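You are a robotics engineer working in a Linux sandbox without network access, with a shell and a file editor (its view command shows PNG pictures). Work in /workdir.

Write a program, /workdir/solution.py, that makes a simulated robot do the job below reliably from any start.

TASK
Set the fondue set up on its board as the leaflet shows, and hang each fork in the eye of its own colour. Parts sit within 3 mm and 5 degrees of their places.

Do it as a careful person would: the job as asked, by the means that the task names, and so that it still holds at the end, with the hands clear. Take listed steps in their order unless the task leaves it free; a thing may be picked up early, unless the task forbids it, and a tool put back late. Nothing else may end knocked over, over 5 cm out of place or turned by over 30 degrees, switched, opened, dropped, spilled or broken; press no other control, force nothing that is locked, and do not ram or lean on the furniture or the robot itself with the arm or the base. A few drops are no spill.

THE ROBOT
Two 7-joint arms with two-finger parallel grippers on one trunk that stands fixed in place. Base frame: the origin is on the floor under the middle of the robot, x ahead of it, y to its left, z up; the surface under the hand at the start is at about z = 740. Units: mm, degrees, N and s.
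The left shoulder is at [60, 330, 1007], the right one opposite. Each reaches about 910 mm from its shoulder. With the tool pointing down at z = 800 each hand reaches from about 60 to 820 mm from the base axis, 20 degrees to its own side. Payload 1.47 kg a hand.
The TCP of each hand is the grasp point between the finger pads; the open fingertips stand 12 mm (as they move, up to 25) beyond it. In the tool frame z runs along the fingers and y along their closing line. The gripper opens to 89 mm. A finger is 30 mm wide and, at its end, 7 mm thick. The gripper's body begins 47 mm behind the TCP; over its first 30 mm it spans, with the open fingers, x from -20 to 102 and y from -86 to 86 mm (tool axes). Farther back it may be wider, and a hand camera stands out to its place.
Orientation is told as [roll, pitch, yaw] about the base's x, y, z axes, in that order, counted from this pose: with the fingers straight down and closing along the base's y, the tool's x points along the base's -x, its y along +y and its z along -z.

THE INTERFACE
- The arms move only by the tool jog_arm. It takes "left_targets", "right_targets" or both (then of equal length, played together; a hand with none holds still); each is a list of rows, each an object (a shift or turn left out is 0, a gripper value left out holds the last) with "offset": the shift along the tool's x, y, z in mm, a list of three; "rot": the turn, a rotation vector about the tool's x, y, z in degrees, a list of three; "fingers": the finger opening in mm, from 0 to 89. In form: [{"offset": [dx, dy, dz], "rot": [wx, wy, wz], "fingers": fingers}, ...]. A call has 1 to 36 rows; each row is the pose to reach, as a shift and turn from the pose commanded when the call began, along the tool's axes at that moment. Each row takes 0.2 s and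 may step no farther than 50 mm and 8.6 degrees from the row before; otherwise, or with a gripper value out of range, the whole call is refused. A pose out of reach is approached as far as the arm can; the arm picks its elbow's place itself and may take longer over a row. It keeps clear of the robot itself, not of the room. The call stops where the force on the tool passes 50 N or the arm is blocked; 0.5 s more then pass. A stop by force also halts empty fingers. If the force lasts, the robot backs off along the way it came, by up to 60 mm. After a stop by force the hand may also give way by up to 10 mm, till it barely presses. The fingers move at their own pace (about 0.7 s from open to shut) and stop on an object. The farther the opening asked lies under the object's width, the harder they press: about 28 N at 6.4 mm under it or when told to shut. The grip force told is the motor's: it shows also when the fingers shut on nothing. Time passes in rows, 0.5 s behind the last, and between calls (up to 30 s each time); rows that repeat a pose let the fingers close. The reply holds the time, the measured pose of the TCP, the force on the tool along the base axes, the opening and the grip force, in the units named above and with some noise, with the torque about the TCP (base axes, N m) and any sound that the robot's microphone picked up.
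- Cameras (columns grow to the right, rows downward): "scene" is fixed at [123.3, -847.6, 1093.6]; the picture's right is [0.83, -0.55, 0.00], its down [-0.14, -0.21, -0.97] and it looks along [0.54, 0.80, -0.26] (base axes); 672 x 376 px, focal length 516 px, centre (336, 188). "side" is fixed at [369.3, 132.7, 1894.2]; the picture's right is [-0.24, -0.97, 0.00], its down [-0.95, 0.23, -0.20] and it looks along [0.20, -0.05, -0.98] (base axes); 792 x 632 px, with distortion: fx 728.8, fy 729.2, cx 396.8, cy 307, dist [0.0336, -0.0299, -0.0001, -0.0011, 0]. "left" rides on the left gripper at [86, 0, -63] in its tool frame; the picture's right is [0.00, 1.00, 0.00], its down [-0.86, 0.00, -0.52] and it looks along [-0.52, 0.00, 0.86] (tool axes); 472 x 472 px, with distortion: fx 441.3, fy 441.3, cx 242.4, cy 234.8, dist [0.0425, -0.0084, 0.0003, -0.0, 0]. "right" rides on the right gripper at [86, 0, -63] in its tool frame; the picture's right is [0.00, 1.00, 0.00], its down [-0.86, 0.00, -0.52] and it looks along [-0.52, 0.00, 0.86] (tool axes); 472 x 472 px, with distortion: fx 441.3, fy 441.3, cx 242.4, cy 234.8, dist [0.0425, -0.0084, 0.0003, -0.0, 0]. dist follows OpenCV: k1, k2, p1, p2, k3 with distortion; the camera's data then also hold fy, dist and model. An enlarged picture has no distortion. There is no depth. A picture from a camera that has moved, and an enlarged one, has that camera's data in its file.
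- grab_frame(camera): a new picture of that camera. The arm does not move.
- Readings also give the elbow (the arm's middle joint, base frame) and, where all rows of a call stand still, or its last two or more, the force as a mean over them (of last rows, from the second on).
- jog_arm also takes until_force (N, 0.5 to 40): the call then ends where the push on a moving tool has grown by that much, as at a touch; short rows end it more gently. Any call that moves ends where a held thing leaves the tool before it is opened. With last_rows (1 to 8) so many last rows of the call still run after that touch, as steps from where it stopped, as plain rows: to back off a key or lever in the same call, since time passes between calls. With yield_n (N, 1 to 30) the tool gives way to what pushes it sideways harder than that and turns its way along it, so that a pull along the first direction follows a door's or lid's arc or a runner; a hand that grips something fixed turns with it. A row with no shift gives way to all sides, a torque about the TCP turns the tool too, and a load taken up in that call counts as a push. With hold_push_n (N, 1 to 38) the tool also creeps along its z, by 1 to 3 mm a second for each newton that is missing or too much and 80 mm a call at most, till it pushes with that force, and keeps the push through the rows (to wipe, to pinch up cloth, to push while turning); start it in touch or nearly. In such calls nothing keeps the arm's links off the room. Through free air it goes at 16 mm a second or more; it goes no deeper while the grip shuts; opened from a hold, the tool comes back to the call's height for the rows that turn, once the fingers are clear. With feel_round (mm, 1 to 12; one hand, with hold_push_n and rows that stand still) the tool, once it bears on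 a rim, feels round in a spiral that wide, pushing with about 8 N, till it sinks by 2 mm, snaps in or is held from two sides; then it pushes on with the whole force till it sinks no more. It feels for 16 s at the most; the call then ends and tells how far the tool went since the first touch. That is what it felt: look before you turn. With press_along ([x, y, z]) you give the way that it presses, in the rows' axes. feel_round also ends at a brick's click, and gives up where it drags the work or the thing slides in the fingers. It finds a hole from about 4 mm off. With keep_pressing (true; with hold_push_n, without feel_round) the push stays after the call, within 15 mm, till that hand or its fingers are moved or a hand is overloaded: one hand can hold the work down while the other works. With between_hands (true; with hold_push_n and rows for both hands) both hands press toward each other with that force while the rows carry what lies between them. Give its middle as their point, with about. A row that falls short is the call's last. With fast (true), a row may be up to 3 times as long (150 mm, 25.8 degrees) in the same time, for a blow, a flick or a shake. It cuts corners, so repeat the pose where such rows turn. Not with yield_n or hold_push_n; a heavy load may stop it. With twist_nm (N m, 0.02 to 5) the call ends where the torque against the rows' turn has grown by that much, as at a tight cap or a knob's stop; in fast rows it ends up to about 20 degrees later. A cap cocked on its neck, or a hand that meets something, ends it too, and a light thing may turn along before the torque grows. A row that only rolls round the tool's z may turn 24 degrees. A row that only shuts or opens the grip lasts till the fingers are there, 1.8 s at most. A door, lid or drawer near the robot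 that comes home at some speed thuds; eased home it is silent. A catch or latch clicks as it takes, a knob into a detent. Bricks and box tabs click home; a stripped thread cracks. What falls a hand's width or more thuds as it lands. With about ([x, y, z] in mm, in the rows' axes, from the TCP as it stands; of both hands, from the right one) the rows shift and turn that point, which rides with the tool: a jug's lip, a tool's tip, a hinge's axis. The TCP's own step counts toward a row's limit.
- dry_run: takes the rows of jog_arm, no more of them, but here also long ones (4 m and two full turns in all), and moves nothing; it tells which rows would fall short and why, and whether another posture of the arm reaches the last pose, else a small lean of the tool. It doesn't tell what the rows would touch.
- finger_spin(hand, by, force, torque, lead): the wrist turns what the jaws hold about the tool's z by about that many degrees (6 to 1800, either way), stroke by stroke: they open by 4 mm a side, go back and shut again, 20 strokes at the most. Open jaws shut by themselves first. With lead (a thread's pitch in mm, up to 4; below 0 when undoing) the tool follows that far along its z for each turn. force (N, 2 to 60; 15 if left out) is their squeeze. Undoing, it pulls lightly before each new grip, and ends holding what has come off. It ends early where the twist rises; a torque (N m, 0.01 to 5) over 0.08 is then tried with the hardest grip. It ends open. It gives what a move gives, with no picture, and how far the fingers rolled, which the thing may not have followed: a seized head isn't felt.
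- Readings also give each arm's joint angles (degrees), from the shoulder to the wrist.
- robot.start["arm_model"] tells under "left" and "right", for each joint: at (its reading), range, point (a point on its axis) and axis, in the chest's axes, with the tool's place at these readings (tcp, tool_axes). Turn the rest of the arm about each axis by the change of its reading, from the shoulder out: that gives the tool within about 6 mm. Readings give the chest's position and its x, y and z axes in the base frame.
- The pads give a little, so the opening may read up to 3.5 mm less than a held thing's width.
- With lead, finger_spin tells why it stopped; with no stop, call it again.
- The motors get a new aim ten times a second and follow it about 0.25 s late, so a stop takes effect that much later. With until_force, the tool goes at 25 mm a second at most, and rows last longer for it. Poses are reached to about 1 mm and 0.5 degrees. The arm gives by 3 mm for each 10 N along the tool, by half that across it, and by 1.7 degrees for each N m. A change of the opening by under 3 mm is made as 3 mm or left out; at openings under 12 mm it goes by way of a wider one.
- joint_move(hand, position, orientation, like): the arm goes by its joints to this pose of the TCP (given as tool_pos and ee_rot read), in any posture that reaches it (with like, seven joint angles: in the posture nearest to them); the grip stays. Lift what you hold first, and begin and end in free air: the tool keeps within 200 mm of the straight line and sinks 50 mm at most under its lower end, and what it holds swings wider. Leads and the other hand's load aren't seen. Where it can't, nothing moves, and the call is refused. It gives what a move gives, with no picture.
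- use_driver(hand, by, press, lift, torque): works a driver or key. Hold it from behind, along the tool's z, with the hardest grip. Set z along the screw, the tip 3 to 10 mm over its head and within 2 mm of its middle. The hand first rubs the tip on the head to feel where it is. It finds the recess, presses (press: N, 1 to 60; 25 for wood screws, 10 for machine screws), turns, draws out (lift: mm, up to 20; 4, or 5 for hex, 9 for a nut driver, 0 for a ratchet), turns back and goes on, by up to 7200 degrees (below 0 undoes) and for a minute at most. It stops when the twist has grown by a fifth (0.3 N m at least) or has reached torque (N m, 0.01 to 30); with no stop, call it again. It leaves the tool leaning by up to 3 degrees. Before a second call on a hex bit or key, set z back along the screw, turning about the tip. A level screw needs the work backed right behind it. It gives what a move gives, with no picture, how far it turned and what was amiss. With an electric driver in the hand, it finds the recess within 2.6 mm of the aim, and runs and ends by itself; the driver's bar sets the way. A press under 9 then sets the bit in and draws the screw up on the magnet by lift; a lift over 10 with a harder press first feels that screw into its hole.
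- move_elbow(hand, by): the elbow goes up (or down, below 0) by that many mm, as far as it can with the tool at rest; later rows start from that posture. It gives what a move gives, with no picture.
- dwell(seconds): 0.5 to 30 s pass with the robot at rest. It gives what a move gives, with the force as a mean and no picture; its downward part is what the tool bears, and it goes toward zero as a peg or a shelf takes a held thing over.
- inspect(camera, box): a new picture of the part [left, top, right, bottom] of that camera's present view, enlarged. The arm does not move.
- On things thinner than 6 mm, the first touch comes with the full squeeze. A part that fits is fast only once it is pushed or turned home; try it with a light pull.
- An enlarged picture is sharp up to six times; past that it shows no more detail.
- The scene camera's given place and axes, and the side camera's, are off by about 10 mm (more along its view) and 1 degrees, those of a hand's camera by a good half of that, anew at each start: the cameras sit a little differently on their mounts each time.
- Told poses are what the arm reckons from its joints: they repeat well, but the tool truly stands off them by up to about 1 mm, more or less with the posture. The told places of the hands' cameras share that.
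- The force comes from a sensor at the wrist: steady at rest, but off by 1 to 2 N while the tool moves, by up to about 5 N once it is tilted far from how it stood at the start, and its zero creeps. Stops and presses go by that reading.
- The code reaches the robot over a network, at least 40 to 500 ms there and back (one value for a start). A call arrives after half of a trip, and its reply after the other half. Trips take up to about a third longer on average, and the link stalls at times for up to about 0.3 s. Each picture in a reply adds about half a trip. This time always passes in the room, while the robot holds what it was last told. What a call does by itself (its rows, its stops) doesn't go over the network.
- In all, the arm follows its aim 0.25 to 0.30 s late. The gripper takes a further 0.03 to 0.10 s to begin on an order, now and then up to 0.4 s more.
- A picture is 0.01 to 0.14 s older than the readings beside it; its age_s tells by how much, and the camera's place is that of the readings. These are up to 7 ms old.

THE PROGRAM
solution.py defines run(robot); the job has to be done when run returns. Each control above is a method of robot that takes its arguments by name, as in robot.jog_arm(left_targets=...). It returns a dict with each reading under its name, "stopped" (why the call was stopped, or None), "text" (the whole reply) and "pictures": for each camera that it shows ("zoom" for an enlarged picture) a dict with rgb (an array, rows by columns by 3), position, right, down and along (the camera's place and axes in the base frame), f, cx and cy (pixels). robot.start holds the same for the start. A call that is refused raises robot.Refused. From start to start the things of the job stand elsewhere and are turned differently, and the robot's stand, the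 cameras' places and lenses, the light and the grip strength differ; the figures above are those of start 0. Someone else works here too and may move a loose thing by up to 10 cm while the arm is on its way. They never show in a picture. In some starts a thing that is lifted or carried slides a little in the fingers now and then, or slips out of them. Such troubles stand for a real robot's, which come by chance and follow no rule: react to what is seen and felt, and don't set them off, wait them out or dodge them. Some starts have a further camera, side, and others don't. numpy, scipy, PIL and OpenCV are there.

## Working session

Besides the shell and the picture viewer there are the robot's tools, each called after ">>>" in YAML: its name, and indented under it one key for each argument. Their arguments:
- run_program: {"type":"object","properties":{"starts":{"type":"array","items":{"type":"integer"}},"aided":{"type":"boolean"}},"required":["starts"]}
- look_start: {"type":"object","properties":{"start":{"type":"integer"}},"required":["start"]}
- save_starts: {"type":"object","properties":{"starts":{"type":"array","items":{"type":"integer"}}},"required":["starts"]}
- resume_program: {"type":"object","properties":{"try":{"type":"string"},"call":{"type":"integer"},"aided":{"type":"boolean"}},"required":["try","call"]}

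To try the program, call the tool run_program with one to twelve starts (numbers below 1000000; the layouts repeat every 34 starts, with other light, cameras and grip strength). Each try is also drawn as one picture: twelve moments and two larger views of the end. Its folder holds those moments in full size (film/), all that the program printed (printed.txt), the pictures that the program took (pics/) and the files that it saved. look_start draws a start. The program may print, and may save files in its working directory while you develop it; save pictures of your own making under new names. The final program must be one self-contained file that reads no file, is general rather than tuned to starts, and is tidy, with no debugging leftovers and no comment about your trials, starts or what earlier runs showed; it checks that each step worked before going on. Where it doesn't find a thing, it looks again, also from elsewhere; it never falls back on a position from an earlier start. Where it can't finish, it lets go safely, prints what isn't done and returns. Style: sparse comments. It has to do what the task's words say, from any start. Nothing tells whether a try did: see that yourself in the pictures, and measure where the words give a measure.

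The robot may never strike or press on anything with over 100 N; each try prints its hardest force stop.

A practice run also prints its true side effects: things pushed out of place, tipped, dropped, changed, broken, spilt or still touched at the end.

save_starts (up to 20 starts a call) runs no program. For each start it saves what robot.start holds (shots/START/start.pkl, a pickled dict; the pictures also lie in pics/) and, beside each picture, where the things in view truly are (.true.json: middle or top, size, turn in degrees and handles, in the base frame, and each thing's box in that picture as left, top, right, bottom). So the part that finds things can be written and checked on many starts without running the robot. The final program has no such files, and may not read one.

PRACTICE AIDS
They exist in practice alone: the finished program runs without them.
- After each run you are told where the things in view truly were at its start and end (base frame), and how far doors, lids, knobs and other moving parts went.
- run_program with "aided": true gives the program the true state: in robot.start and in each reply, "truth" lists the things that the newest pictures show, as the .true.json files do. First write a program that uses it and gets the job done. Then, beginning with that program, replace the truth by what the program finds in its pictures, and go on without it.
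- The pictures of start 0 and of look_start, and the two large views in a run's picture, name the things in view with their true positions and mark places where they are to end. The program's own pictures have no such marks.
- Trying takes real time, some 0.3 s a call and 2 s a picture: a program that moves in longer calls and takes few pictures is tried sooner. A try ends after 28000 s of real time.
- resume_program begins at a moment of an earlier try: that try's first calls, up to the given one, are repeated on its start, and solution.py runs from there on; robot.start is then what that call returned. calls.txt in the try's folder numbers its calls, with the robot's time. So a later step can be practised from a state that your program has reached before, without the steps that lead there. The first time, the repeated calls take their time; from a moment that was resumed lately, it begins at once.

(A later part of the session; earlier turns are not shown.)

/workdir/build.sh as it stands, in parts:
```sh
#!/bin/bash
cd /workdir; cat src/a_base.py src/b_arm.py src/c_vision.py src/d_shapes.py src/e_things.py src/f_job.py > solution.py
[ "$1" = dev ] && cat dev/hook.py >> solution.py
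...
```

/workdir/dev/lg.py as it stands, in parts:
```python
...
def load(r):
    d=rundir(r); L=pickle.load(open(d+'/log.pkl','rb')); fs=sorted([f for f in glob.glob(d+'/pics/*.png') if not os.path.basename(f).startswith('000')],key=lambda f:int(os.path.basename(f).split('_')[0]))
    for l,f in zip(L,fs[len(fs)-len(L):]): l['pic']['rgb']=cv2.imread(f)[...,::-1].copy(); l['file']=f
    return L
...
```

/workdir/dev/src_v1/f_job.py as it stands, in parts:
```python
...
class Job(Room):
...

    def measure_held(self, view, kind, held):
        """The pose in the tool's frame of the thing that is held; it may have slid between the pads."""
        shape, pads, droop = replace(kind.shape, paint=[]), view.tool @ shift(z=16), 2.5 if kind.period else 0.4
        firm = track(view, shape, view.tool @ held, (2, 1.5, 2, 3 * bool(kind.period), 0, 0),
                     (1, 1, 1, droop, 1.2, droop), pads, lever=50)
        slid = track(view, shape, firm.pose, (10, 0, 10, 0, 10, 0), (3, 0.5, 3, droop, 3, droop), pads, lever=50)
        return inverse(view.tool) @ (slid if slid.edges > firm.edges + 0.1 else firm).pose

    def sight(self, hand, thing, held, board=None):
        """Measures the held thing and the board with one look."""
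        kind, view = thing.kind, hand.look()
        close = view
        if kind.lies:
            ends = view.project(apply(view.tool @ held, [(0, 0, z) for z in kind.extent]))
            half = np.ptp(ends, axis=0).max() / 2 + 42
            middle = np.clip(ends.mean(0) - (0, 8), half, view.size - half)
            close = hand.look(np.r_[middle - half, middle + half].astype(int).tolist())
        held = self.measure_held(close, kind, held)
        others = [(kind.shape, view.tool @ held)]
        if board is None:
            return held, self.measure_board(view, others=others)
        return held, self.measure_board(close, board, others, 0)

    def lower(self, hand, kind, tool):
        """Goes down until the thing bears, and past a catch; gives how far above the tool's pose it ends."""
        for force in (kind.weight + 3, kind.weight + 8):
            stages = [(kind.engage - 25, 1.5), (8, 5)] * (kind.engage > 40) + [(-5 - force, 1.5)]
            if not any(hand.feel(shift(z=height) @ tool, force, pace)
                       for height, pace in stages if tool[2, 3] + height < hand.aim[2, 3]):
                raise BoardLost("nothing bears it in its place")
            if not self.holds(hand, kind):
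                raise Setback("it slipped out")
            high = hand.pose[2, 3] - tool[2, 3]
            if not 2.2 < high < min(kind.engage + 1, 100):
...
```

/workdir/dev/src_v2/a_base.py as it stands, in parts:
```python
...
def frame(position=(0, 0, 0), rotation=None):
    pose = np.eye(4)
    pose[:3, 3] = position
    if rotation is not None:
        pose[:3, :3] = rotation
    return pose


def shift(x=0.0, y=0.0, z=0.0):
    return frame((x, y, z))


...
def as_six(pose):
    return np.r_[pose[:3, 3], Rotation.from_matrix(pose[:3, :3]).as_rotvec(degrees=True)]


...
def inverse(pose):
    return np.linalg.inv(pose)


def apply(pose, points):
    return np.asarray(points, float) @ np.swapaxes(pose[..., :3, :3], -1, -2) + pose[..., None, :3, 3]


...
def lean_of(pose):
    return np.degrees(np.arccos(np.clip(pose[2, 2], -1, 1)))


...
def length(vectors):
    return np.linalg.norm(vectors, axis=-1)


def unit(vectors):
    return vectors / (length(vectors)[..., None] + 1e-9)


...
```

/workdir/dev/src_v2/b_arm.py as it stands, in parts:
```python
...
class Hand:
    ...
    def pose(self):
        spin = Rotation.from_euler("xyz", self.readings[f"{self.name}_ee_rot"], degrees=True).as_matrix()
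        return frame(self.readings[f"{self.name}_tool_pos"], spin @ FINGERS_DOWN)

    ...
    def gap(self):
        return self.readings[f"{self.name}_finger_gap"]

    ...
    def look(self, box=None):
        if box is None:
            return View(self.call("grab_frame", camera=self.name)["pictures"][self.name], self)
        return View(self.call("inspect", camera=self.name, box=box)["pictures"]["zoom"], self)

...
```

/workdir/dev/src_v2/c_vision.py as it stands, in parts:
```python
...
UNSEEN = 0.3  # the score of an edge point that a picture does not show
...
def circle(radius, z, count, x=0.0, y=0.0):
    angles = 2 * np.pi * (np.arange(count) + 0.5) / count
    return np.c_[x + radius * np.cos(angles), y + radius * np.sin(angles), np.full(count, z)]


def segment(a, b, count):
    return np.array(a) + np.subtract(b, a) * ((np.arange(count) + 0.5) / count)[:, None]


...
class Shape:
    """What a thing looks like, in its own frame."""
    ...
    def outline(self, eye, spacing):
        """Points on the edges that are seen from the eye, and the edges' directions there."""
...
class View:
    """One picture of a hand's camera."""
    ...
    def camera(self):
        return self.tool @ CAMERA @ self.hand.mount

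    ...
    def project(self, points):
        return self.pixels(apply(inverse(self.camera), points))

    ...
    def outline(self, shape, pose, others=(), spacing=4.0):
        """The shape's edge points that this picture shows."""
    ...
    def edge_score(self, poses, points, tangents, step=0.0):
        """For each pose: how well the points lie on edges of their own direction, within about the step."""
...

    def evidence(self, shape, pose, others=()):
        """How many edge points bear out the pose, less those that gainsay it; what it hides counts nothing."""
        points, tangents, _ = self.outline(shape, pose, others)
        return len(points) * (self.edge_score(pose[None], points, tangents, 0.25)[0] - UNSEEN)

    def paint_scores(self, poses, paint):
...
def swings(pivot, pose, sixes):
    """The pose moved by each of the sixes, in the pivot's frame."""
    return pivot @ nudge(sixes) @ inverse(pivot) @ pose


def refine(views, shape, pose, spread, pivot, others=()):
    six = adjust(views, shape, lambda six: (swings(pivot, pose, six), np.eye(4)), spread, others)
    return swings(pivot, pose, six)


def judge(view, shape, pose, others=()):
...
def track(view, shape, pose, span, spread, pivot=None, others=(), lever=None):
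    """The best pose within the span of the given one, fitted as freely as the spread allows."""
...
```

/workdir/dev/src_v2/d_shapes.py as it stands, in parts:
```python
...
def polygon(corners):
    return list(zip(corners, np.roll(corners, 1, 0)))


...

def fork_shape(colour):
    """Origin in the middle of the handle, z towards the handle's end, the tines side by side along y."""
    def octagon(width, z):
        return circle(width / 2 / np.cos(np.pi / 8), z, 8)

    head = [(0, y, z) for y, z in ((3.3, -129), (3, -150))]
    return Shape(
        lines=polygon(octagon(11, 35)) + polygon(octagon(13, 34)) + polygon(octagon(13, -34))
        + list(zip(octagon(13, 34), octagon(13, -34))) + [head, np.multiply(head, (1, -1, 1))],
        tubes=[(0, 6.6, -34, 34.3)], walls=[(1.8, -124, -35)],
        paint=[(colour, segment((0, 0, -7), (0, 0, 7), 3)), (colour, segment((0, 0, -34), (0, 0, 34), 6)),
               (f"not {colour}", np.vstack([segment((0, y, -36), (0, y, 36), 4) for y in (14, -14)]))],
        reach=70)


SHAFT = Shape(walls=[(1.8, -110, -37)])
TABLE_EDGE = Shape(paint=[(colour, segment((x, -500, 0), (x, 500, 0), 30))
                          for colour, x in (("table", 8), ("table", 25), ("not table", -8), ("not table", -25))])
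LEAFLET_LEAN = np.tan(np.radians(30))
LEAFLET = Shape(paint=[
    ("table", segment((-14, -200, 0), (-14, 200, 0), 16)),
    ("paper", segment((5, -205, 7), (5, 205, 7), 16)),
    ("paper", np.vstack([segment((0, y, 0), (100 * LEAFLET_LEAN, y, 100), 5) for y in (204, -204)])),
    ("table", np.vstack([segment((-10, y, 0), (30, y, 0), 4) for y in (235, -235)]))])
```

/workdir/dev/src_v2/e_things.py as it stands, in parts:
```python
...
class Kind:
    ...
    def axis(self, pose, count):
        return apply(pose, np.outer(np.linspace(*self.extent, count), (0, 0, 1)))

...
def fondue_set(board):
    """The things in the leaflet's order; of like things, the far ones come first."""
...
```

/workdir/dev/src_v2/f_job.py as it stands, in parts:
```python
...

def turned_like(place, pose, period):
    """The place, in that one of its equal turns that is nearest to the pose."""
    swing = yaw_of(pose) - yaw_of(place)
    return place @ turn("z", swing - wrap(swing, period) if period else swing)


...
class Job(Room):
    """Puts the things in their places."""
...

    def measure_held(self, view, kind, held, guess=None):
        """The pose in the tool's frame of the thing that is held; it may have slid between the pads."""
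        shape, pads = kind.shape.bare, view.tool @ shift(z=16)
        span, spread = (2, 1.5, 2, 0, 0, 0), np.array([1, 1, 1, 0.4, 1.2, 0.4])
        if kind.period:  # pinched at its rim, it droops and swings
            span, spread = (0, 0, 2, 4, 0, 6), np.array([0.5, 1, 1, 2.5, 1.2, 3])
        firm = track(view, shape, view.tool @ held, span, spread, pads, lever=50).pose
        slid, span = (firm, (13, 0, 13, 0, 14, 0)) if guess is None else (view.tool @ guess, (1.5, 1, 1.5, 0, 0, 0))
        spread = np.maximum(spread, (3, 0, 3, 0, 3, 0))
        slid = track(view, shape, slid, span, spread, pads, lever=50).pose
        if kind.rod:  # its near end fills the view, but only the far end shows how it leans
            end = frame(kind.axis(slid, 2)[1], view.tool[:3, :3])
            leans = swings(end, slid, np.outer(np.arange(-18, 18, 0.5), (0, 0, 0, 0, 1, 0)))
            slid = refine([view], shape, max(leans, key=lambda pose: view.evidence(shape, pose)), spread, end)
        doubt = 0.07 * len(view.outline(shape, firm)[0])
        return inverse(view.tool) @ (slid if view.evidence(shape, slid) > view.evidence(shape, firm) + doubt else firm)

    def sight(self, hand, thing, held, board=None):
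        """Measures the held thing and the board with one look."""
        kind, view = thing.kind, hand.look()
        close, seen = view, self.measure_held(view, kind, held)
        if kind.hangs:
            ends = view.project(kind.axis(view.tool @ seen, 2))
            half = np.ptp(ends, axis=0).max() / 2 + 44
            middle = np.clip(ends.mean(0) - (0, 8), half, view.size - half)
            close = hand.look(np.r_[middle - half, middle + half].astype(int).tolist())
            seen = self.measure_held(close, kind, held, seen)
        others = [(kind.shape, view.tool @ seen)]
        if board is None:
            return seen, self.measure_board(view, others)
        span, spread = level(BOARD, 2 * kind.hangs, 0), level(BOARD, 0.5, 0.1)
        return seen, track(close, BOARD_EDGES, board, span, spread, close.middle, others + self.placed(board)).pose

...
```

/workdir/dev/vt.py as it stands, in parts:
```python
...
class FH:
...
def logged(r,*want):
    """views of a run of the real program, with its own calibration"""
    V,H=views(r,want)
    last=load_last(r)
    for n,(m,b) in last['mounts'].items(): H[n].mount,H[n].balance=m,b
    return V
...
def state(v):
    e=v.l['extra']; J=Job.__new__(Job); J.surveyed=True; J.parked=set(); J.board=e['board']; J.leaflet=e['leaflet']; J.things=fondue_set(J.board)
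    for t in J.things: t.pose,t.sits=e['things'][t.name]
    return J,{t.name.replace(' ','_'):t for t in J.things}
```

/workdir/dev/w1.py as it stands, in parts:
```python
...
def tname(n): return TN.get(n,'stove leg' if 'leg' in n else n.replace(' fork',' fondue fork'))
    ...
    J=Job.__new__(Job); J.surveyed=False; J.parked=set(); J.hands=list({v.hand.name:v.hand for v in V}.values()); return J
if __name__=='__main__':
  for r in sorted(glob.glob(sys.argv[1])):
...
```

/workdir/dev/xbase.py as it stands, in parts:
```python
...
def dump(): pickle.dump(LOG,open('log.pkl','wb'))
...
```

View /workdir/start0/pics/000_side.png

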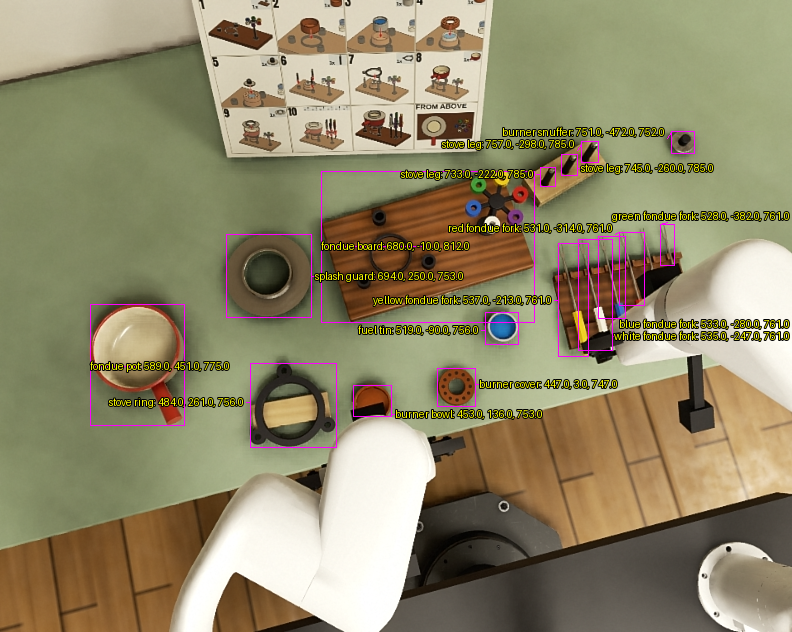

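```bash
cd /workdir; python - <<'EOF'
import re
p='src/d_shapes.py'; s=open(p).read()
old=s[s.index('def fork_shape(colour):'):s.index('SHAFT = Shape(')]
new='''def octagon(width, z):
    return circle(width / 2 / np.cos(np.pi / 8), z, 8)


# A fork's frame lies in the middle of its handle; z points to the handle's end, the tines stand apart along y.
FORK_END = Shape(lines=polygon(octagon(11, 35)) + polygon(octagon(13, 34)))
FORK_BODY = Shape(
    lines=polygon(octagon(13, -34)) + list(zip(octagon(13, 34), octagon(13, -34)))
    + [((0, side * 3.3, -129), (0, side * 3, -150)) for side in (1, -1)],
    tubes=[(0, 6.6, -34, 34.3), (0, 7.4, 33.4, 35)], walls=[(1.8, -124, -35)])


def fork_shape(colour):
    return Shape(
        lines=FORK_END.lines + FORK_BODY.lines, tubes=FORK_BODY.tubes[:1], walls=FORK_BODY.walls,
        paint=[(colour, segment((0, 0, -7), (0, 0, 7), 3)), (colour, segment((0, 0, -34), (0, 0, 34), 6)),
               (f"not {colour}", np.vstack([segment((0, y, -36), (0, y, 36), 4) for y in (14, -14)]))],
        reach=70)


'''
s=s.replace(old,new); open(p,'w').write(s)
p='src/c_vision.py'; s=open(p).read()
s=s.replace('''    def evidence(self, shape, pose, others=()):
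        """How many edge points bear out the pose, less those that gainsay it; what it hides counts nothing."""
        points, tangents, _ = self.outline(shape, pose, others)
        return len(points) * (self.edge_score(pose[None], points, tangents, 0.25)[0] - UNSEEN)
''','''    def evidence(self, shape, pose, others=(), step=0.25, par=UNSEEN):
        """How many edge points bear out the pose, less those that gainsay it; what it hides counts nothing."""
        points, tangents, _ = self.outline(shape, pose, others)
        return len(points) * (self.edge_score(pose[None], points, tangents, step)[0] - par)
''')
open(p,'w').write(s)
p='src/f_job.py'; s=open(p).read()
old=s[s.index('    def measure_held('):s.index('        others = [(kind.shape, view.tool @ seen)]')]
new='''    def measure_held(self, view, kind, held):
        """Where the held thing is; it may have slid between the pads."""
        shape, pads = kind.shape.bare, view.tool @ shift(z=16)
        span, spread = (2, 1.5, 2, 0, 0, 0), np.array([1, 1, 1, 0.4, 1.2, 0.4])
        if kind.period:  # pinched at its rim, it droops and swings
            span, spread = (0, 0, 2, 4, 0, 6), np.array([0.5, 1, 1, 2.5, 1.2, 3])
        firm = track(view, shape, view.tool @ held, span, spread, pads, lever=50).pose
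        spread = np.maximum(spread, (3, 0, 3, 0, 3, 0))
        slid = track(view, shape, firm, (13, 0, 13, 0, 14, 0), spread, pads, lever=50).pose
        if kind.rod:
            slid = max(leanings(view, kind, slid), key=lambda pose: view.evidence(shape, pose))
            slid = refine([view], shape, slid, spread, frame(kind.axis(slid, 2)[1], view.tool[:3, :3]))
        doubt = 0.07 * len(view.outline(shape, firm)[0])
        return slid if view.evidence(shape, slid) > view.evidence(shape, firm) + doubt else firm

    def measure_fork(self, view, kind, held):
        """The handle's end shows where a held fork is, but only an enlarged picture of the rest how it leans."""
        pads, spread = view.tool @ shift(z=16), (3, 1, 3, 0.4, 1, 0.4)
        pose = track(view, FORK_END, view.tool @ held, (13, 0, 13, 0, 0, 0), spread, pads).pose
        ends = view.project(kind.axis(pose, 2))
        half = np.ptp(ends, axis=0).max() / 2 + 52
        middle = np.clip(ends.mean(0) - (0, 8), half, view.size - half)
        close = view.hand.look(np.r_[middle - half, middle + half].astype(int).tolist())
        pose = track(close, FORK_END, pose, (1, 0.5, 1, 0, 0, 0), spread, pads).pose
        pose = max(leanings(close, kind, pose), key=lambda pose: close.evidence(FORK_BODY, pose, (), 0.35, 0.1))
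        return close, refine([close], kind.shape, pose, spread, frame(kind.axis(pose, 2)[1], view.tool[:3, :3]))

    def sight(self, hand, thing, held, board=None):
        """Measures the held thing, in the tool's frame, and the board with one look."""
        kind, view = thing.kind, hand.look()
        close, pose = self.measure_fork(view, kind, held) if kind.hangs else (view, self.measure_held(view, kind, held))
        seen = inverse(view.tool) @ pose
'''
s=s.replace(old,new)
s=s.replace('''        others = [(kind.shape, view.tool @ seen)]
''','''        others = [(kind.shape, pose)]
''')
s=s.replace('''def turned_like(place''','''def leanings(view, kind, pose):
    """The poses of a held rod that has swung between the pads, with its upper end where it is."""
    end = frame(kind.axis(pose, 2)[1], view.tool[:3, :3])
    return swings(end, pose, np.outer(np.arange(-18, 18, 0.5), (0, 0, 0, 0, 1, 0)))


def turned_like(place''')
open(p,'w').write(s)
EOF
cat > dev/w17.py <<'EOF'
# measure_fork on logs vs truth
from w1 import *
E=[]
for r in sorted(glob.glob(sys.argv[1])):
    if not os.path.exists(r+'/log.pkl'): continue
    V=[v for v in logged(r,'sight','hover') if 'fork' in v.tag]
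    for v,z in zip(V[:-1],V[1:]):
        if v.focus>500 or z.focus<500: continue
        J,T=state(v); t=T[v.tag.split()[1]]; k=t.kind; held=v.l['extra']['held']; v.hand.look=lambda b:z
        close,P=J.measure_fork(v,k,held); mv=as_six(inverse(held)@inverse(v.tool)@P)
        TT=[x for x in z.l['truth'] if x['name']==tname(t.name)]
        ev=close.evidence(FORK_BODY,P,(),.35,.1); n=len(close.outline(FORK_BODY,P)[0]); ce=judge(close,FORK_END,P).edges
        if not TT: print(r[-2:],v.tag,'no truth ev %.1f n %d cap %.2f'%(ev,n,ce),mv.round(1)); continue
        x=TT[0]; d=np.array(x['centre'])-apply(P,[(0,0,-57.5)])[0]; E.append((*d,x['tilt']-lean_of(P),ev,n,ce))
        if length(d[:2])>2 or abs(d[2])>2 or abs(x['tilt']-lean_of(P))>1.3 or length(mv[:3])>3 or length(mv[3:])>3 or ev<12:
            print(r[-2:],v.l['call'],v.tag,'err',d,'tilt %.1f/%.1f'%(x['tilt'],lean_of(P)),'moved',mv.round(1),'ev %.1f n %d cap %.2f'%(ev,n,ce),flush=True)
    del V
E=np.array(E); print(len(E),'rms',np.sqrt((E[:,:4]**2).mean(0)),'mean',E[:,:4].mean(0)); print(np.percentile(E[:,4:],(0,2,10,50),axis=0))
EOF
cd dev; OMP_NUM_THREADS=1 python w17.py '/workdir/runs/01[4678]*'
```

```text
44 298 hover green_fork err [0.19 0.39 5.66] tilt 0.0/0.7 moved [-0.9  0.  -5.  -0.  -0.8 -0. ] ev 67.9 n 158 cap 0.56
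44 387 sight white_fork err [-0.14  0.65  6.19] tilt 0.0/1.5 moved [-1.3  0.1 -6.3  0.1 -1.3  0. ] ev 56.2 n 161 cap 0.72
44 390 hover white_fork err [0.37 0.26 5.31] tilt 0.0/1.5 moved [-1.6 -0.  -5.9  0.  -1.2  0. ] ev 62.1 n 162 cap 0.72
44 sight purple_fork no truth ev 103.6 n 159 cap 0.66 [ 0.4  0.1 -0.1 -0.1 -0.1  0. ]
44 hover purple_fork no truth ev 70.5 n 167 cap 0.74 [-1.9  0.  -5.6  0.1 -1.4  0. ]
45 494 hover yellow_fork err [-0.04 -0.88  6.42] tilt 0.0/1.2 moved [-1.4 -0.2 -8.5 -0.2 -1.   0.2] ev 53.7 n 171 cap 0.75
45 578 hover white_fork err [-0.01 -0.67  6.66] tilt 0.0/1.0 moved [-1.1 -0.  -5.8  0.1 -1.   0. ] ev 43.8 n 152 cap 0.59
45 sight purple_fork no truth ev -0.1 n 7 cap 0.49 [-16.1  -0.2  -1.6  -0.1  10.1  -0. ]
45 hover purple_fork no truth ev 49.0 n 75 cap 0.30 [ 1.1 -0.1 -2.3  0.  -2.4 -0.1]
45 hover purple_fork no truth ev 18.7 n 42 cap 0.48 [ 0.8  0.5 -6.7  0.1 -1.4 -0.2]
45 hover purple_fork no truth ev 19.1 n 64 cap 0.48 [ 1.2  0.4 -6.7  0.  -2.1 -0.1]
45 hover purple_fork no truth ev 26.7 n 87 cap 0.48 [ 1.5  0.5 -6.6  0.3 -2.6 -0. ]
45 sight purple_fork no truth ev 53.9 n 130 cap 0.54 [-0.9 -0.2 -7.3 -0.2 -0.8 -0.3]
45 hover purple_fork no truth ev 52.8 n 130 cap 0.52 [-0.7 -0.  -5.3 -0.1 -0.8 -0.3]
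46 275 sight green_fork err [ 11.3   10.1  103.76] tilt 180.0/6.7 moved [ 7.2  0.1  9.4 -0.  -6.3 -0. ] ev 10.3 n 161 cap 0.28
46 278 hover green_fork err [  1.81   1.04 107.79] tilt 180.0/0.6 moved [ 1.3 -0.1  5.7 -0.   0.5 -0. ] ev 47.3 n 155 cap 0.27
46 358 hover red_fork err [ 2.45  0.87 -8.9 ] tilt 0.0/2.6 moved [ 3.8  0.2  8.6 -0.1  2.4 -0.1] ev 66.2 n 151 cap 0.57
46 378 sight white_fork err [0.89 0.22 5.52] tilt 0.0/1.1 moved [-1.  -0.3 -6.   0.3 -1.   0.1] ev 52.8 n 159 cap 0.66
46 sight purple_fork no truth ev 78.9 n 158 cap 0.73 [-1.1 -0.3 -5.9  0.2 -1.   0.1]
46 hover purple_fork no truth ev 81.9 n 159 cap 0.73 [-1.2  0.  -4.8  0.1 -1.1  0.1]
47 sight purple_fork no truth ev 82.5 n 135 cap 0.69 [ 0.7 -0.1  0.2  0.1  0.1 -0. ]
47 hover purple_fork no truth ev 80.6 n 138 cap 0.69 [ 0.1 -0.   0.4  0.1 -0.  -0.1]
48 416 sight white_fork err [-0.47 -0.87  5.09] tilt 0.0/0.6 moved [-1.2 -0.2 -4.5 -0.2 -0.8 -0.1] ev 50.7 n 159 cap 0.60
48 sight purple_fork no truth ev 103.8 n 157 cap 0.68 [ 0.1 -0.3 -1.  -0.2  0.1 -0.1]
48 hover purple_fork no truth ev 80.4 n 168 cap 0.72 [-1.3 -0.2 -4.9  0.2 -1.2  0.1]
49 274 sight green_fork err [ 1.09 -2.11 -1.13] tilt 0.0/0.3 moved [ 1.  -0.8  1.1 -0.2  0.  -0.3] ev 97.7 n 157 cap 0.66
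49 300 hover yellow_fork err [ 0.69 -1.9  -0.55] tilt 0.0/0.2 moved [ 0.   0.   0.1 -0.   0.  -0.2] ev 102.3 n 156 cap 0.66
49 321 sight blue_fork err [ 1.17 -2.05  0.49] tilt 0.0/0.4 moved [ 1.3 -0.8  0.9  0.  -0.  -0.2] ev 94.7 n 157 cap 0.66
49 330 hover blue_fork err [ 0.95 -1.99 -0.29] tilt 0.0/0.3 moved [ 0.1  0.   0.1  0.1 -0.1 -0.1] ev 98.5 n 156 cap 0.68
49 374 sight white_fork err [ 1.36 -2.71 -0.37] tilt 0.0/0.2 moved [ 1.  -0.8  1.4 -0.4 -0.  -0.2] ev 84.3 n 154 cap 0.60
49 sight purple_fork no truth ev 87.6 n 153 cap 0.64 [ 1.  -0.9  0.9 -0.4 -0.  -0.2]
49 hover purple_fork no truth ev 67.6 n 155 cap 0.65 [-1.4  0.2 -5.8  0.  -1.1 -0.1]
51 347 sight blue_fork err [  1.94  -0.23 107.99] tilt 180.0/0.4 moved [ 1.3 -0.1  6.   0.1  0.5  0. ] ev 62.6 n 153 cap 0.23
51 350 hover blue_fork err [  1.08   0.23 108.07] tilt 180.0/0.6 moved [ 1.2 -0.2  5.5  0.3  0.7  0.1] ev 47.1 n 148 cap 0.22
51 sight purple_fork no truth ev 69.1 n 137 cap 0.66 [-2.6 -0.  -6.8 -0.   1.8  0. ]
51 hover purple_fork no truth ev 91.1 n 141 cap 0.54 [-0.  -0.  -0.2  0.  -0.   0. ]
52 601 sight white_fork err [0.04 1.23 6.04] tilt 0.0/1.0 moved [-1.3 -0.1 -4.8  0.1 -0.8  0. ] ev 37.1 n 144 cap 0.56
52 sight purple_fork no truth ev 45.8 n 86 cap 0.49 [-0.7  0.  -9.   0.  -0.5  0.1]
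52 hover purple_fork no truth ev 46.3 n 68 cap 0.39 [-0.  -0.1 -1.3  0.2 -0.1  0. ]
53 sight purple_fork no truth ev 102.4 n 156 cap 0.66 [-0.1  0.  -1.1 -0.  -0.  -0.1]
53 hover purple_fork no truth ev 107.8 n 155 cap 0.67 [ 0.  -0.  -0.  -0.   0.  -0.1]
54 520 sight white_fork err [-0.46  1.26  7.44] tilt 0.0/1.2 moved [-0.7 -0.1 -7.6  0.3 -0.9  0.1] ev 31.3 n 163 cap 0.59
54 sight purple_fork no truth ev 92.3 n 155 cap 0.66 [-0.3 -0.1 -0.1  0.1  0.   0.1]
54 hover purple_fork no truth ev 101.9 n 155 cap 0.66 [ 0.   0.  -0.1  0.  -0.   0. ]
55 sight purple_fork no truth ev 80.3 n 138 cap 0.66 [ 0.6  0.  -0.3  0.   0.1 -0. ]
55 hover purple_fork no truth ev 60.7 n 144 cap 0.71 [-1.2 -0.3 -5.6  0.1 -1.   0. ]
56 sight purple_fork no truth ev 75.2 n 158 cap 0.53 [ 3.8 -0.   7.4 -0.   2.   0. ]
56 hover purple_fork no truth ev 100.3 n 159 cap 0.69 [-0.   0.   0.   0.   0.1 -0.1]
56 hover purple_fork no truth ev 104.3 n 160 cap 0.70 [ 0.3  0.   0.2  0.1 -0.4 -0.1]
56 hover purple_fork no truth ev 104.8 n 160 cap 0.70 [ 0.  -0.  -0.2 -0.  -0.2 -0. ]
56 sight purple_fork no truth ev 102.0 n 161 cap 0.70 [ 0.9  0.5  0.1 -0.3  0.3 -0. ]
56 hover purple_fork no truth ev 105.0 n 162 cap 0.69 [ 0.1 -0.   0.3  0.   0.1 -0.1]
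56 hover purple_fork no truth ev 110.3 n 165 cap 0.70 [ 0.1  0.   0.2  0.1 -0.1 -0.1]
56 hover purple_fork no truth ev 112.8 n 165 cap 0.70 [ 0.1 -0.   0.1 -0.1 -0.  -0.1]
56 sight purple_fork no truth ev 101.9 n 160 cap 0.68 [ 0.7  0.4  0.4 -0.3  0.2 -0. ]
56 hover purple_fork no truth ev 101.3 n 160 cap 0.68 [-0.   0.  -0.1  0.   0.  -0.1]
56 hover purple_fork no truth ev 107.1 n 161 cap 0.70 [ 0.1  0.  -0.2  0.1 -0.5 -0. ]
56 hover purple_fork no truth ev 105.7 n 163 cap 0.71 [-0.2  0.  -0.5 -0.  -0.2 -0. ]
56 sight purple_fork no truth ev 71.6 n 156 cap 0.51 [ 3.8 -0.1  6.7  0.   2.1  0.1]
56 hover purple_fork no truth ev 107.2 n 163 cap 0.70 [-0.1  0.  -0.2  0.1 -0.  -0.1]
56 hover purple_fork no truth ev 109.1 n 161 cap 0.72 [ 0.3  0.  -0.1  0.1 -0.6 -0.1]
56 hover purple_fork no truth ev 86.7 n 154 cap 0.56 [ 2.2 -0.2  4.4  0.2  0.9  0.1]
56 sight purple_fork no truth ev 81.3 n 154 cap 0.50 [ 3.7 -0.   6.6 -0.   2.   0.1]
56 hover purple_fork no truth ev 110.4 n 163 cap 0.70 [ 0.   0.   0.1  0.1  0.1 -0.1]
56 hover purple_fork no truth ev 105.7 n 161 cap 0.70 [ 0.1  0.   0.1  0.  -0.1 -0.1]
56 hover purple_fork no truth ev 106.3 n 160 cap 0.70 [ 0.1 -0.   0.3 -0.   0.  -0. ]
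56 sight purple_fork no truth ev 80.2 n 157 cap 0.53 [ 3.4  0.   6.6 -0.   1.9  0. ]
56 hover purple_fork no truth ev 106.7 n 159 cap 0.70 [-0.   0.   0.   0.1  0.1 -0.1]
56 hover purple_fork no truth ev 105.2 n 159 cap 0.70 [ 0.1  0.   0.1  0.  -0.1 -0. ]
56 632 sight white_fork err [ 2.6  -0.22 -7.98] tilt 0.0/2.3 moved [ 4.8  0.   9.2 -0.2  2.2  0. ] ev 74.8 n 151 cap 0.45
56 659 sight red_fork err [ 2.8   0.55 -5.34] tilt 0.0/2.1 moved [ 3.6  0.1  6.8 -0.   2.   0. ] ev 84.6 n 157 cap 0.51
56 689 sight blue_fork err [ 2.9   1.05 -7.55] tilt 0.0/2.6 moved [ 4.7 -0.   9.   0.1  2.6  0. ] ev 81.3 n 151 cap 0.48
57 sight purple_fork no truth ev 61.8 n 162 cap 0.70 [-1.  -0.  -6.2 -0.3 -1.   0. ]
57 hover purple_fork no truth ev 64.7 n 158 cap 0.70 [-1.2  0.2 -5.1 -0.1 -1.   0. ]
59 sight purple_fork no truth ev 73.0 n 156 cap 0.68 [-0.7  0.1 -5.6 -0.1 -0.7  0.1]
59 hover purple_fork no truth ev 59.8 n 156 cap 0.66 [-0.8  0.1 -4.1  0.  -0.8  0.1]
60 410 hover white_fork err [-0.18  0.06  6.19] tilt 0.0/1.2 moved [-1.6 -0.2 -5.6  0.1 -1.2  0. ] ev 72.1 n 169 cap 0.69
60 sight purple_fork no truth ev 104.0 n 158 cap 0.69 [-0.2 -0.1 -1.  -0.1  0.   0. ]
60 hover purple_fork no truth ev 78.3 n 170 cap 0.73 [-1.5 -0.1 -5.4  0.1 -1.3  0. ]
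61 345 hover green_fork err [-0.78  0.33  6.34] tilt 0.0/1.6 moved [-2.1 -0.1 -7.6  0.2 -1.4  0. ] ev 84.1 n 163 cap 0.71
61 427 hover red_fork err [ 0.68  1.25 -5.52] tilt 0.0/1.4 moved [ 2.5 -0.1  6.   0.3  1.5  0.1] ev 75.2 n 153 cap 0.50
61 462 sight white_fork err [ 1.45  0.59 -7.04] tilt 0.0/1.4 moved [ 2.8 -0.   6.8  0.3  1.7  0.1] ev 49.6 n 148 cap 0.40
61 sight purple_fork no truth ev 102.6 n 156 cap 0.64 [ 0.2  0.1 -0.1  0.2  0.1  0.2]
61 hover purple_fork no truth ev 95.1 n 156 cap 0.66 [-0.  -0.  -0.2  0.  -0.   0.1]
62 313 hover yellow_fork err [0.71 0.04 0.47] tilt 1.0/0.8 moved [ 0.9  0.1  4.1 -0.   0.8 -0.2] ev 98.9 n 154 cap 0.60
62 367 sight red_fork err [ 0.5   0.39 -0.01] tilt 3.0/3.5 moved [-1.9 -0.2 -0.9  0.   3.3 -0.1] ev 77.7 n 152 cap 0.57
62 398 hover white_fork err [ 0.68 -0.19  4.04] tilt 0.0/1.0 moved [-0.9 -0.  -4.2  0.  -0.9  0.1] ev 65.6 n 166 cap 0.54
62 sight purple_fork no truth ev 101.0 n 156 cap 0.64 [ 0.  -0.2 -0.1  0.1  0.1  0. ]
62 hover purple_fork no truth ev 101.7 n 156 cap 0.66 [ 0.1  0.   0.1 -0.  -0.  -0. ]
64 459 sight white_fork err [ 0.12 -0.31  4.33] tilt 1.0/1.6 moved [-1.  -0.2 -5.2  0.2 -1.2 -0. ] ev 46.1 n 148 cap 0.63
64 sight purple_fork no truth ev 56.0 n 140 cap 0.69 [-1.2 -0.2 -5.7  0.1 -1.   0. ]
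64 hover purple_fork no truth ev 70.0 n 130 cap 0.58 [ 0.  -0.   0.2  0.  -0.   0. ]
65 400 sight white_fork err [ 0.91  0.63 -8.28] tilt 0.0/2.8 moved [ 4.2  0.   9.   0.2  2.9 -0. ] ev 59.6 n 148 cap 0.49
65 sight purple_fork no truth ev 83.2 n 131 cap 0.50 [ 0.  -0.1 -1.2 -0.   0.1 -0. ]
65 hover purple_fork no truth ev 60.1 n 151 cap 0.58 [-1.  -0.2 -6.5  0.1 -0.9  0.1]
66 412 hover red_fork err [1.38 1.17 1.54] tilt 8.0/8.3 moved [ 5.1  0.1  0.9  0.3 -8.5 -0. ] ev 48.1 n 111 cap 0.50
66 583 sight red_fork err [ 0.42 -1.29  0.8 ] tilt 2.0/2.0 moved [ 2.  -0.3  3.1  0.1  1.9 -0.3] ev 72.9 n 135 cap 0.62
66 586 hover red_fork err [ 0.44 -0.73  0.61] tilt 1.0/1.0 moved [ 1.1 -0.2  4.6 -0.   0.9 -0.1] ev 82.1 n 136 cap 0.64
66 sight purple_fork no truth ev 85.8 n 155 cap 0.63 [0.8 0.4 0.3 0.2 0.  0. ]
66 hover purple_fork no truth ev 82.0 n 152 cap 0.62 [ 0.1 -0.   0.2 -0.  -0.   0. ]
200 rms [ 1.13  1.06 15.27 25.17] mean [0.52 0.07 2.6  3.26]
[[ 10.25  62.     0.22]
 [ 45.93  93.62   0.4 ]
 [ 59.58 141.9    0.53]
 [ 92.26 156.     0.64]]<string>:663: RuntimeWarning: Mean of empty slice.
numpy/_core/_methods.py:144: RuntimeWarning: invalid value encountered in scalar divide
  ret = ret.dtype.type(ret / rcount)
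```

```bash
cd /workdir/dev; cat > w18.py <<'EOF'
# collect fork picture pairs
from w1 import *
D=[]
for r in sorted(glob.glob('/workdir/runs/01[4678]*')):
    if not os.path.exists(r+'/log.pkl'): continue
    V=[v for v in logged(r,'sight','hover') if 'fork' in v.tag]
    for v,z in zip(V[:-1],V[1:]):
        if v.focus>500 or z.focus<500: continue
        TT=[x for x in z.l['truth'] if x['name']==tname(v.tag.split()[1].replace('_',' '))]
        if TT and TT[0]['tilt']>90: continue
        D.append(dict(r=r[-2:],tag=v.tag,v=v.l,z=z.l,mount=v.hand.mount,balance=v.hand.balance,true=TT[0] if TT else None))
pickle.dump(D,open('forks.pkl','wb')); print(len(D))
EOF
OMP_NUM_THREADS=1 python w18.py
cat > w19.py <<'EOF'
from w1 import *
TH={t.name.replace(' ','_'):t for t in fondue_set(np.eye(4))}
def mk(d,key):
    l=d[key]; h=FH(l['hand']); r=l['read']; h.gap=r[h.name+'_finger_gap']; h.pose=frame(r[h.name+'_tool_pos']); h.mount=d['mount']; h.balance=d['balance']
    return View(l['pic'],h)
def A(view,close,kind,held):
    pads, spread = view.tool @ shift(z=16), (3, 1, 3, 0.4, 1, 0.4)
    pose = track(view, FORK_END, view.tool @ held, (13, 0, 13, 0, 0, 0), spread, pads).pose
    pose = track(close, FORK_END, pose, (8, 0.5, 7, 0, 0, 0), spread, pads).pose
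    pose = max(leanings(close, kind, pose), key=lambda pose: close.evidence(FORK_BODY, pose, (), 0.35, 0.1))
    return refine([close], kind.shape, pose, spread, frame(kind.axis(pose, 2)[1], view.tool[:3, :3]))
def B(view,close,kind,held):
    pads, spread = view.tool @ shift(z=16), (3, 1, 3, 0.4, 1, 0.4)
    pose = track(view, FORK_END, view.tool @ held, (13, 0, 13, 0, 0, 0), spread, pads).pose
    pose = track(close, FORK_END, pose, (1, 0.5, 1, 0, 0, 0), spread, pads).pose
    pose = max(leanings(close, kind, pose), key=lambda pose: close.evidence(FORK_BODY, pose, (), 0.35, 0.1))
    ray=unit(kind.axis(pose,2)[1]-close.camera[:3,3]); out=[]
    for d in range(-9,10,3):
        p=shift(*d*ray)@pose; end=frame(kind.axis(p, 2)[1], view.tool[:3, :3])
        p=max(swings(end,p,np.outer(np.arange(-3,3.1,.5),(0,0,0,0,1,0))),key=lambda pose: close.evidence(FORK_BODY, pose, (), 0.35, 0.1))
        out.append(refine([close], kind.shape, p, spread, end))
    return max(out,key=lambda p:close.evidence(kind.shape,p))
def firm_or(F):
    def f(view,close,kind,held):
        slid=F(view,close,kind,held); shape=kind.shape; pads=view.tool@shift(z=16)
        firm=track(close, shape, view.tool @ held, (2, 1.5, 2, 0, 0, 0), np.array([1, 1, 1, 0.4, 1.2, 0.4]), pads, lever=50).pose
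        doubt = 0.07 * len(close.outline(shape, firm)[0])
        return slid if close.evidence(shape, slid) > close.evidence(shape, firm) + doubt else firm
    return f
def REAL(view,close,kind,held):
    view.hand.look=lambda b:close
    return Job.measure_fork(Job.__new__(Job),view,kind,held)[1]
if __name__=='__main__':
  F=eval(sys.argv[1]); E=[]; t0=time.time()
  for d in pickle.load(open('forks.pkl','rb')):
    v,z=mk(d,'v'),mk(d,'z'); k=TH[d['tag'].split()[1]].kind; held=d['v']['extra']['held']
    P=F(v,z,k,held); mv=as_six(inverse(held)@inverse(v.tool)@P); x=d['true']
    ev=z.evidence(FORK_BODY,P,(),.35,.1); n=len(z.outline(FORK_BODY,P)[0]); ce=judge(z,FORK_END,P).edges
    if not x:
        if length(mv[:3])>3 or length(mv[3:])>3: print(d['r'],d['v']['call'],d['tag'],'no truth ev %.1f n %d cap %.2f'%(ev,n,ce),mv.round(1))
        continue
    e=np.array(x['centre'])-apply(P,[(0,0,-57.5)])[0]; E.append((*e,x['tilt']-lean_of(P),ev,n,ce))
    if length(e[:2])>2.6 or abs(e[2])>2 or abs(x['tilt']-lean_of(P))>1.3 or length(mv[:3])>3 or length(mv[3:])>3:
        print(d['r'],d['v']['call'],d['tag'],'err',e,'tilt %.1f/%.1f'%(x['tilt'],lean_of(P)),'moved',mv.round(1),'ev %.1f n %d cap %.2f'%(ev,n,ce),flush=True)
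  E=np.array(E); print(len(E),'rms',np.sqrt((E[:,:4]**2).mean(0)),'mean',E[:,:4].mean(0),'%.0fs'%(time.time()-t0)); print(np.percentile(E[:,4:],(0,2,10,50),axis=0))
EOF
export OMP_NUM_THREADS=1; (python w19.py A > o1.txt 2>&1 &  python w19.py B > o2.txt 2>&1; wait); cat o1.txt o2.txt
```

```text
262
<string>:663: RuntimeWarning: Mean of empty slice.
numpy/_core/_methods.py:144: RuntimeWarning: invalid value encountered in scalar divide
  ret = ret.dtype.type(ret / rcount)
44 295 sight green_fork err [0.69 0.4  6.97] tilt 0.0/1.1 moved [-0.6 -0.  -7.4 -0.1 -1.  -0.1] ev 50.8 n 157 cap 0.56
44 298 hover green_fork err [0.16 0.4  6.09] tilt 0.0/0.7 moved [-0.9  0.  -5.4 -0.  -0.9  0. ] ev 66.2 n 158 cap 0.60
44 387 sight white_fork err [-0.13  0.64  6.2 ] tilt 0.0/1.5 moved [-1.3  0.1 -6.3  0.1 -1.3  0. ] ev 56.1 n 161 cap 0.72
44 390 hover white_fork err [0.37 0.26 5.31] tilt 0.0/1.5 moved [-1.6 -0.  -5.9  0.  -1.2  0. ] ev 62.0 n 162 cap 0.72
45 494 hover yellow_fork err [-0.04 -0.88  6.4 ] tilt 0.0/1.2 moved [-1.4 -0.2 -8.5 -0.2 -1.   0.2] ev 53.7 n 171 cap 0.75
45 578 hover white_fork err [-0.   -0.68  6.66] tilt 0.0/1.0 moved [-1.1 -0.  -5.8  0.1 -1.   0. ] ev 43.9 n 152 cap 0.58
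45 602 sight purple_fork no truth ev -0.1 n 7 cap 0.49 [-16.1  -0.2  -1.6  -0.1  10.1  -0. ]
45 605 hover purple_fork no truth ev 36.5 n 97 cap 0.49 [ 1.1 -0.7 -7.4  0.2 -2.7 -0.2]
45 611 hover purple_fork no truth ev 18.7 n 42 cap 0.48 [ 0.8  0.5 -6.7  0.1 -1.4 -0.2]
45 617 hover purple_fork no truth ev 19.1 n 64 cap 0.48 [ 1.2  0.4 -6.7  0.  -2.1 -0.1]
45 623 hover purple_fork no truth ev 26.7 n 87 cap 0.48 [ 1.5  0.5 -6.6  0.3 -2.6 -0. ]
45 661 sight purple_fork no truth ev 53.8 n 130 cap 0.55 [-0.9 -0.2 -7.3 -0.2 -0.8 -0.3]
45 664 hover purple_fork no truth ev 52.5 n 129 cap 0.52 [-0.7 -0.  -5.3 -0.1 -0.8 -0.3]
46 378 sight white_fork err [0.89 0.22 5.55] tilt 0.0/1.1 moved [-1.  -0.3 -6.   0.3 -1.   0.1] ev 52.6 n 159 cap 0.66
46 438 sight purple_fork no truth ev 79.3 n 158 cap 0.73 [-1.1 -0.3 -5.9  0.2 -1.   0.1]
46 441 hover purple_fork no truth ev 81.9 n 159 cap 0.73 [-1.2  0.  -4.8  0.1 -1.1  0.1]
48 416 sight white_fork err [-0.47 -0.87  5.08] tilt 0.0/0.6 moved [-1.2 -0.2 -4.5 -0.2 -0.8 -0. ] ev 50.7 n 159 cap 0.60
48 444 hover purple_fork no truth ev 80.4 n 168 cap 0.72 [-1.3 -0.2 -4.9  0.2 -1.2  0.1]
49 374 sight white_fork err [ 1.36 -2.71 -0.36] tilt 0.0/0.2 moved [ 1.  -0.8  1.4 -0.4 -0.  -0.2] ev 84.2 n 154 cap 0.60
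49 397 sight purple_fork no truth ev 62.5 n 156 cap 0.66 [-0.4 -0.7 -5.  -0.4 -1.1 -0. ]
49 400 hover purple_fork no truth ev 67.3 n 155 cap 0.65 [-1.4  0.2 -5.8  0.  -1.1 -0.1]
51 326 hover yellow_fork err [0.38 0.86 5.89] tilt 0.0/1.0 moved [-1.1  0.1 -5.5  0.1 -0.9  0.1] ev 50.9 n 165 cap 0.68
51 481 sight purple_fork no truth ev 68.9 n 137 cap 0.66 [-2.6  0.  -6.8 -0.   1.8  0. ]
51 484 hover purple_fork no truth ev 76.9 n 148 cap 0.67 [-1.3 -0.2 -5.5  0.1 -1.   0. ]
52 452 sight yellow_fork err [0.16 0.56 7.91] tilt 2.0/1.7 moved [-2.1  0.  -7.9  0.1  1.5  0.1] ev 51.7 n 108 cap 0.54
52 455 hover yellow_fork err [0.68 0.16 4.7 ] tilt 0.0/0.6 moved [-0.5  0.1 -4.5 -0.1 -0.5  0. ] ev 52.2 n 108 cap 0.49
52 560 sight red_fork err [0.59 0.13 3.15] tilt 0.0/0.1 moved [-0.1  0.  -2.4  0.1  0.  -0. ] ev 55.9 n 74 cap 0.51
52 563 hover red_fork err [0.08 0.83 5.98] tilt 0.0/0.5 moved [-0.4  0.  -4.2 -0.1 -0.5  0. ] ev 46.8 n 92 cap 0.52
52 604 hover white_fork err [-0.14  1.12  7.63] tilt 0.0/1.1 moved [-1.1  0.1 -7.   0.  -0.9  0.1] ev 30.7 n 147 cap 0.62
52 640 sight purple_fork no truth ev 45.9 n 86 cap 0.49 [-0.7  0.  -9.   0.  -0.5  0.1]
53 438 sight yellow_fork err [ 0.43 -0.9   6.88] tilt 0.0/1.1 moved [-1.6 -0.2 -7.1  0.  -1.2  0.1] ev 66.4 n 166 cap 0.76
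53 441 hover yellow_fork err [-0.02  0.04  6.34] tilt 0.0/1.2 moved [-1.5 -0.1 -5.7  0.1 -1.2  0.1] ev 71.0 n 166 cap 0.74
54 520 sight white_fork err [-0.46  1.26  7.44] tilt 0.0/1.2 moved [-0.7 -0.1 -7.6  0.3 -0.9  0.1] ev 31.3 n 163 cap 0.59
54 523 hover white_fork err [-0.59  0.63  6.89] tilt 0.0/1.2 moved [-1.1 -0.1 -6.4  0.1 -1.   0. ] ev 50.1 n 160 cap 0.59
55 574 hover purple_fork no truth ev 60.4 n 144 cap 0.71 [-1.2 -0.3 -5.7  0.1 -1.   0. ]
57 445 hover white_fork err [-0.73 -0.36  6.  ] tilt 0.0/1.2 moved [-1.3  0.2 -5.9 -0.1 -1.1 -0.1] ev 54.9 n 162 cap 0.70
57 474 sight purple_fork no truth ev 59.8 n 162 cap 0.70 [-1.  -0.  -6.3 -0.3 -1.   0. ]
57 477 hover purple_fork no truth ev 65.1 n 158 cap 0.69 [-1.2  0.2 -5.1 -0.1 -1.   0. ]
59 428 sight purple_fork no truth ev 73.0 n 156 cap 0.68 [-0.7  0.1 -5.6 -0.1 -0.7  0.1]
59 431 hover purple_fork no truth ev 56.9 n 158 cap 0.70 [-0.9  0.1 -4.7  0.  -0.9  0.1]
60 410 hover white_fork err [-0.19  0.06  6.17] tilt 0.0/1.2 moved [-1.6 -0.2 -5.6  0.1 -1.2  0. ] ev 71.9 n 169 cap 0.69
61 345 hover green_fork err [-0.77  0.33  6.3 ] tilt 0.0/1.6 moved [-2.  -0.1 -7.6  0.2 -1.4  0. ] ev 84.2 n 163 cap 0.71
62 313 hover yellow_fork err [0.7  0.05 0.47] tilt 1.0/0.8 moved [ 0.9  0.1  4.1 -0.   0.8 -0.2] ev 98.0 n 153 cap 0.60
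62 367 sight red_fork err [ 0.5   0.39 -0.01] tilt 3.0/3.5 moved [-1.9 -0.2 -0.9  0.   3.3 -0.1] ev 77.7 n 152 cap 0.57
62 395 sight white_fork err [ 0.9  -0.29  5.09] tilt 0.0/1.1 moved [-0.8 -0.4 -4.6 -0.1 -0.9  0. ] ev 53.7 n 166 cap 0.54
62 398 hover white_fork err [ 0.68 -0.19  4.04] tilt 0.0/1.0 moved [-0.9 -0.  -4.2  0.  -0.9  0.1] ev 65.5 n 166 cap 0.55
64 459 sight white_fork err [ 0.13 -0.31  4.28] tilt 1.0/1.6 moved [-0.9 -0.2 -5.2  0.2 -1.2 -0. ] ev 46.1 n 148 cap 0.64
64 462 hover white_fork err [ 0.44 -0.18  4.91] tilt 0.0/1.5 moved [-1.4  0.1 -6.9 -0.2 -1.1  0.1] ev 52.3 n 148 cap 0.65
64 483 sight purple_fork no truth ev 55.9 n 140 cap 0.69 [-1.2 -0.2 -5.7  0.1 -1.   0. ]
64 486 hover purple_fork no truth ev 56.8 n 140 cap 0.68 [-1.1  0.2 -6.  -0.1 -1.  -0. ]
65 431 sight purple_fork no truth ev 67.4 n 151 cap 0.62 [-1.  -0.3 -8.   0.1 -0.8  0.1]
65 434 hover purple_fork no truth ev 59.5 n 151 cap 0.57 [-1.  -0.2 -6.6  0.1 -0.9  0.1]
66 412 hover red_fork err [1.38 1.17 1.54] tilt 8.0/8.3 moved [ 5.1  0.1  0.9  0.3 -8.5 -0. ] ev 48.1 n 111 cap 0.50
66 583 sight red_fork err [ 0.42 -1.29  0.8 ] tilt 2.0/2.0 moved [ 2.  -0.3  3.1  0.1  1.9 -0.3] ev 72.9 n 135 cap 0.62
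66 586 hover red_fork err [ 0.44 -0.73  0.61] tilt 1.0/1.0 moved [ 1.1 -0.2  4.6 -0.   0.9 -0.1] ev 82.1 n 136 cap 0.64
196 rms [0.7  0.78 2.24 0.46] mean [ 0.4  -0.    1.09 -0.28] 115s
[[ 30.74  62.     0.42]
 [ 46.13 106.4    0.51]
 [ 54.34 143.     0.57]
 [ 94.05 157.     0.65]]
<string>:663: RuntimeWarning: Mean of empty slice.
numpy/_core/_methods.py:144: RuntimeWarning: invalid value encountered in scalar divide
  ret = ret.dtype.type(ret / rcount)
45 494 hover yellow_fork err [ 0.27 -0.86  0.97] tilt 0.0/0.3 moved [-0.1 -0.1 -3.  -0.3 -0.   0.2] ev 87.5 n 159 cap 0.64
45 602 sight purple_fork no truth ev -0.1 n 7 cap 0.49 [-16.1  -0.2  -1.6  -0.1  10.1  -0. ]
45 611 hover purple_fork no truth ev 19.2 n 43 cap 0.48 [ 0.8  0.5 -6.7  0.2 -1.4 -0.2]
45 617 hover purple_fork no truth ev 26.3 n 66 cap 0.48 [ 1.2  0.5 -6.6  0.2 -2.1 -0.1]
45 623 hover purple_fork no truth ev 26.6 n 81 cap 0.48 [ 1.4  0.5 -6.6  0.2 -2.4 -0. ]
49 374 sight white_fork err [ 1.35 -2.7  -0.24] tilt 0.0/0.2 moved [ 1.  -0.8  1.2 -0.4 -0.1 -0.2] ev 84.3 n 154 cap 0.60
52 560 sight red_fork err [0.59 0.12 3.58] tilt 0.0/0.1 moved [-0.1 -0.  -2.8  0.1 -0.   0. ] ev 55.7 n 75 cap 0.49
52 563 hover red_fork err [-0.03  0.77  3.64] tilt 0.0/0.1 moved [-0.   0.  -1.8 -0.  -0.   0. ] ev 49.4 n 75 cap 0.48
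62 313 hover yellow_fork err [0.7  0.04 0.51] tilt 1.0/0.8 moved [ 0.9  0.1  4.1 -0.   0.8 -0.2] ev 98.8 n 154 cap 0.60
62 367 sight red_fork err [ 0.5   0.39 -0.04] tilt 3.0/3.5 moved [-1.9 -0.2 -0.9  0.   3.3 -0.1] ev 77.7 n 152 cap 0.57
64 462 hover white_fork err [ 0.57 -0.2   4.84] tilt 0.0/1.5 moved [-1.3  0.  -6.8 -0.3 -1.2  0. ] ev 55.6 n 148 cap 0.64
66 412 hover red_fork err [0.89 0.88 0.64] tilt 8.0/8.0 moved [ 4.9  0.1  1.8  0.2 -8.1 -0.1] ev 55.1 n 116 cap 0.50
66 583 sight red_fork err [ 0.43 -1.3   0.71] tilt 2.0/2.0 moved [ 2.  -0.3  3.1  0.1  1.9 -0.3] ev 72.8 n 135 cap 0.62
66 586 hover red_fork err [ 0.44 -0.73  0.53] tilt 1.0/1.0 moved [ 1.1 -0.2  4.7 -0.   0.9 -0.1] ev 82.1 n 136 cap 0.63
196 rms [0.71 0.78 0.82 0.3 ] mean [ 0.43  0.01  0.35 -0.19] 139s
[[ 45.98  62.     0.39]
 [ 49.41  92.1    0.48]
 [ 69.94 140.5    0.56]
 [ 94.5  156.     0.65]]
```

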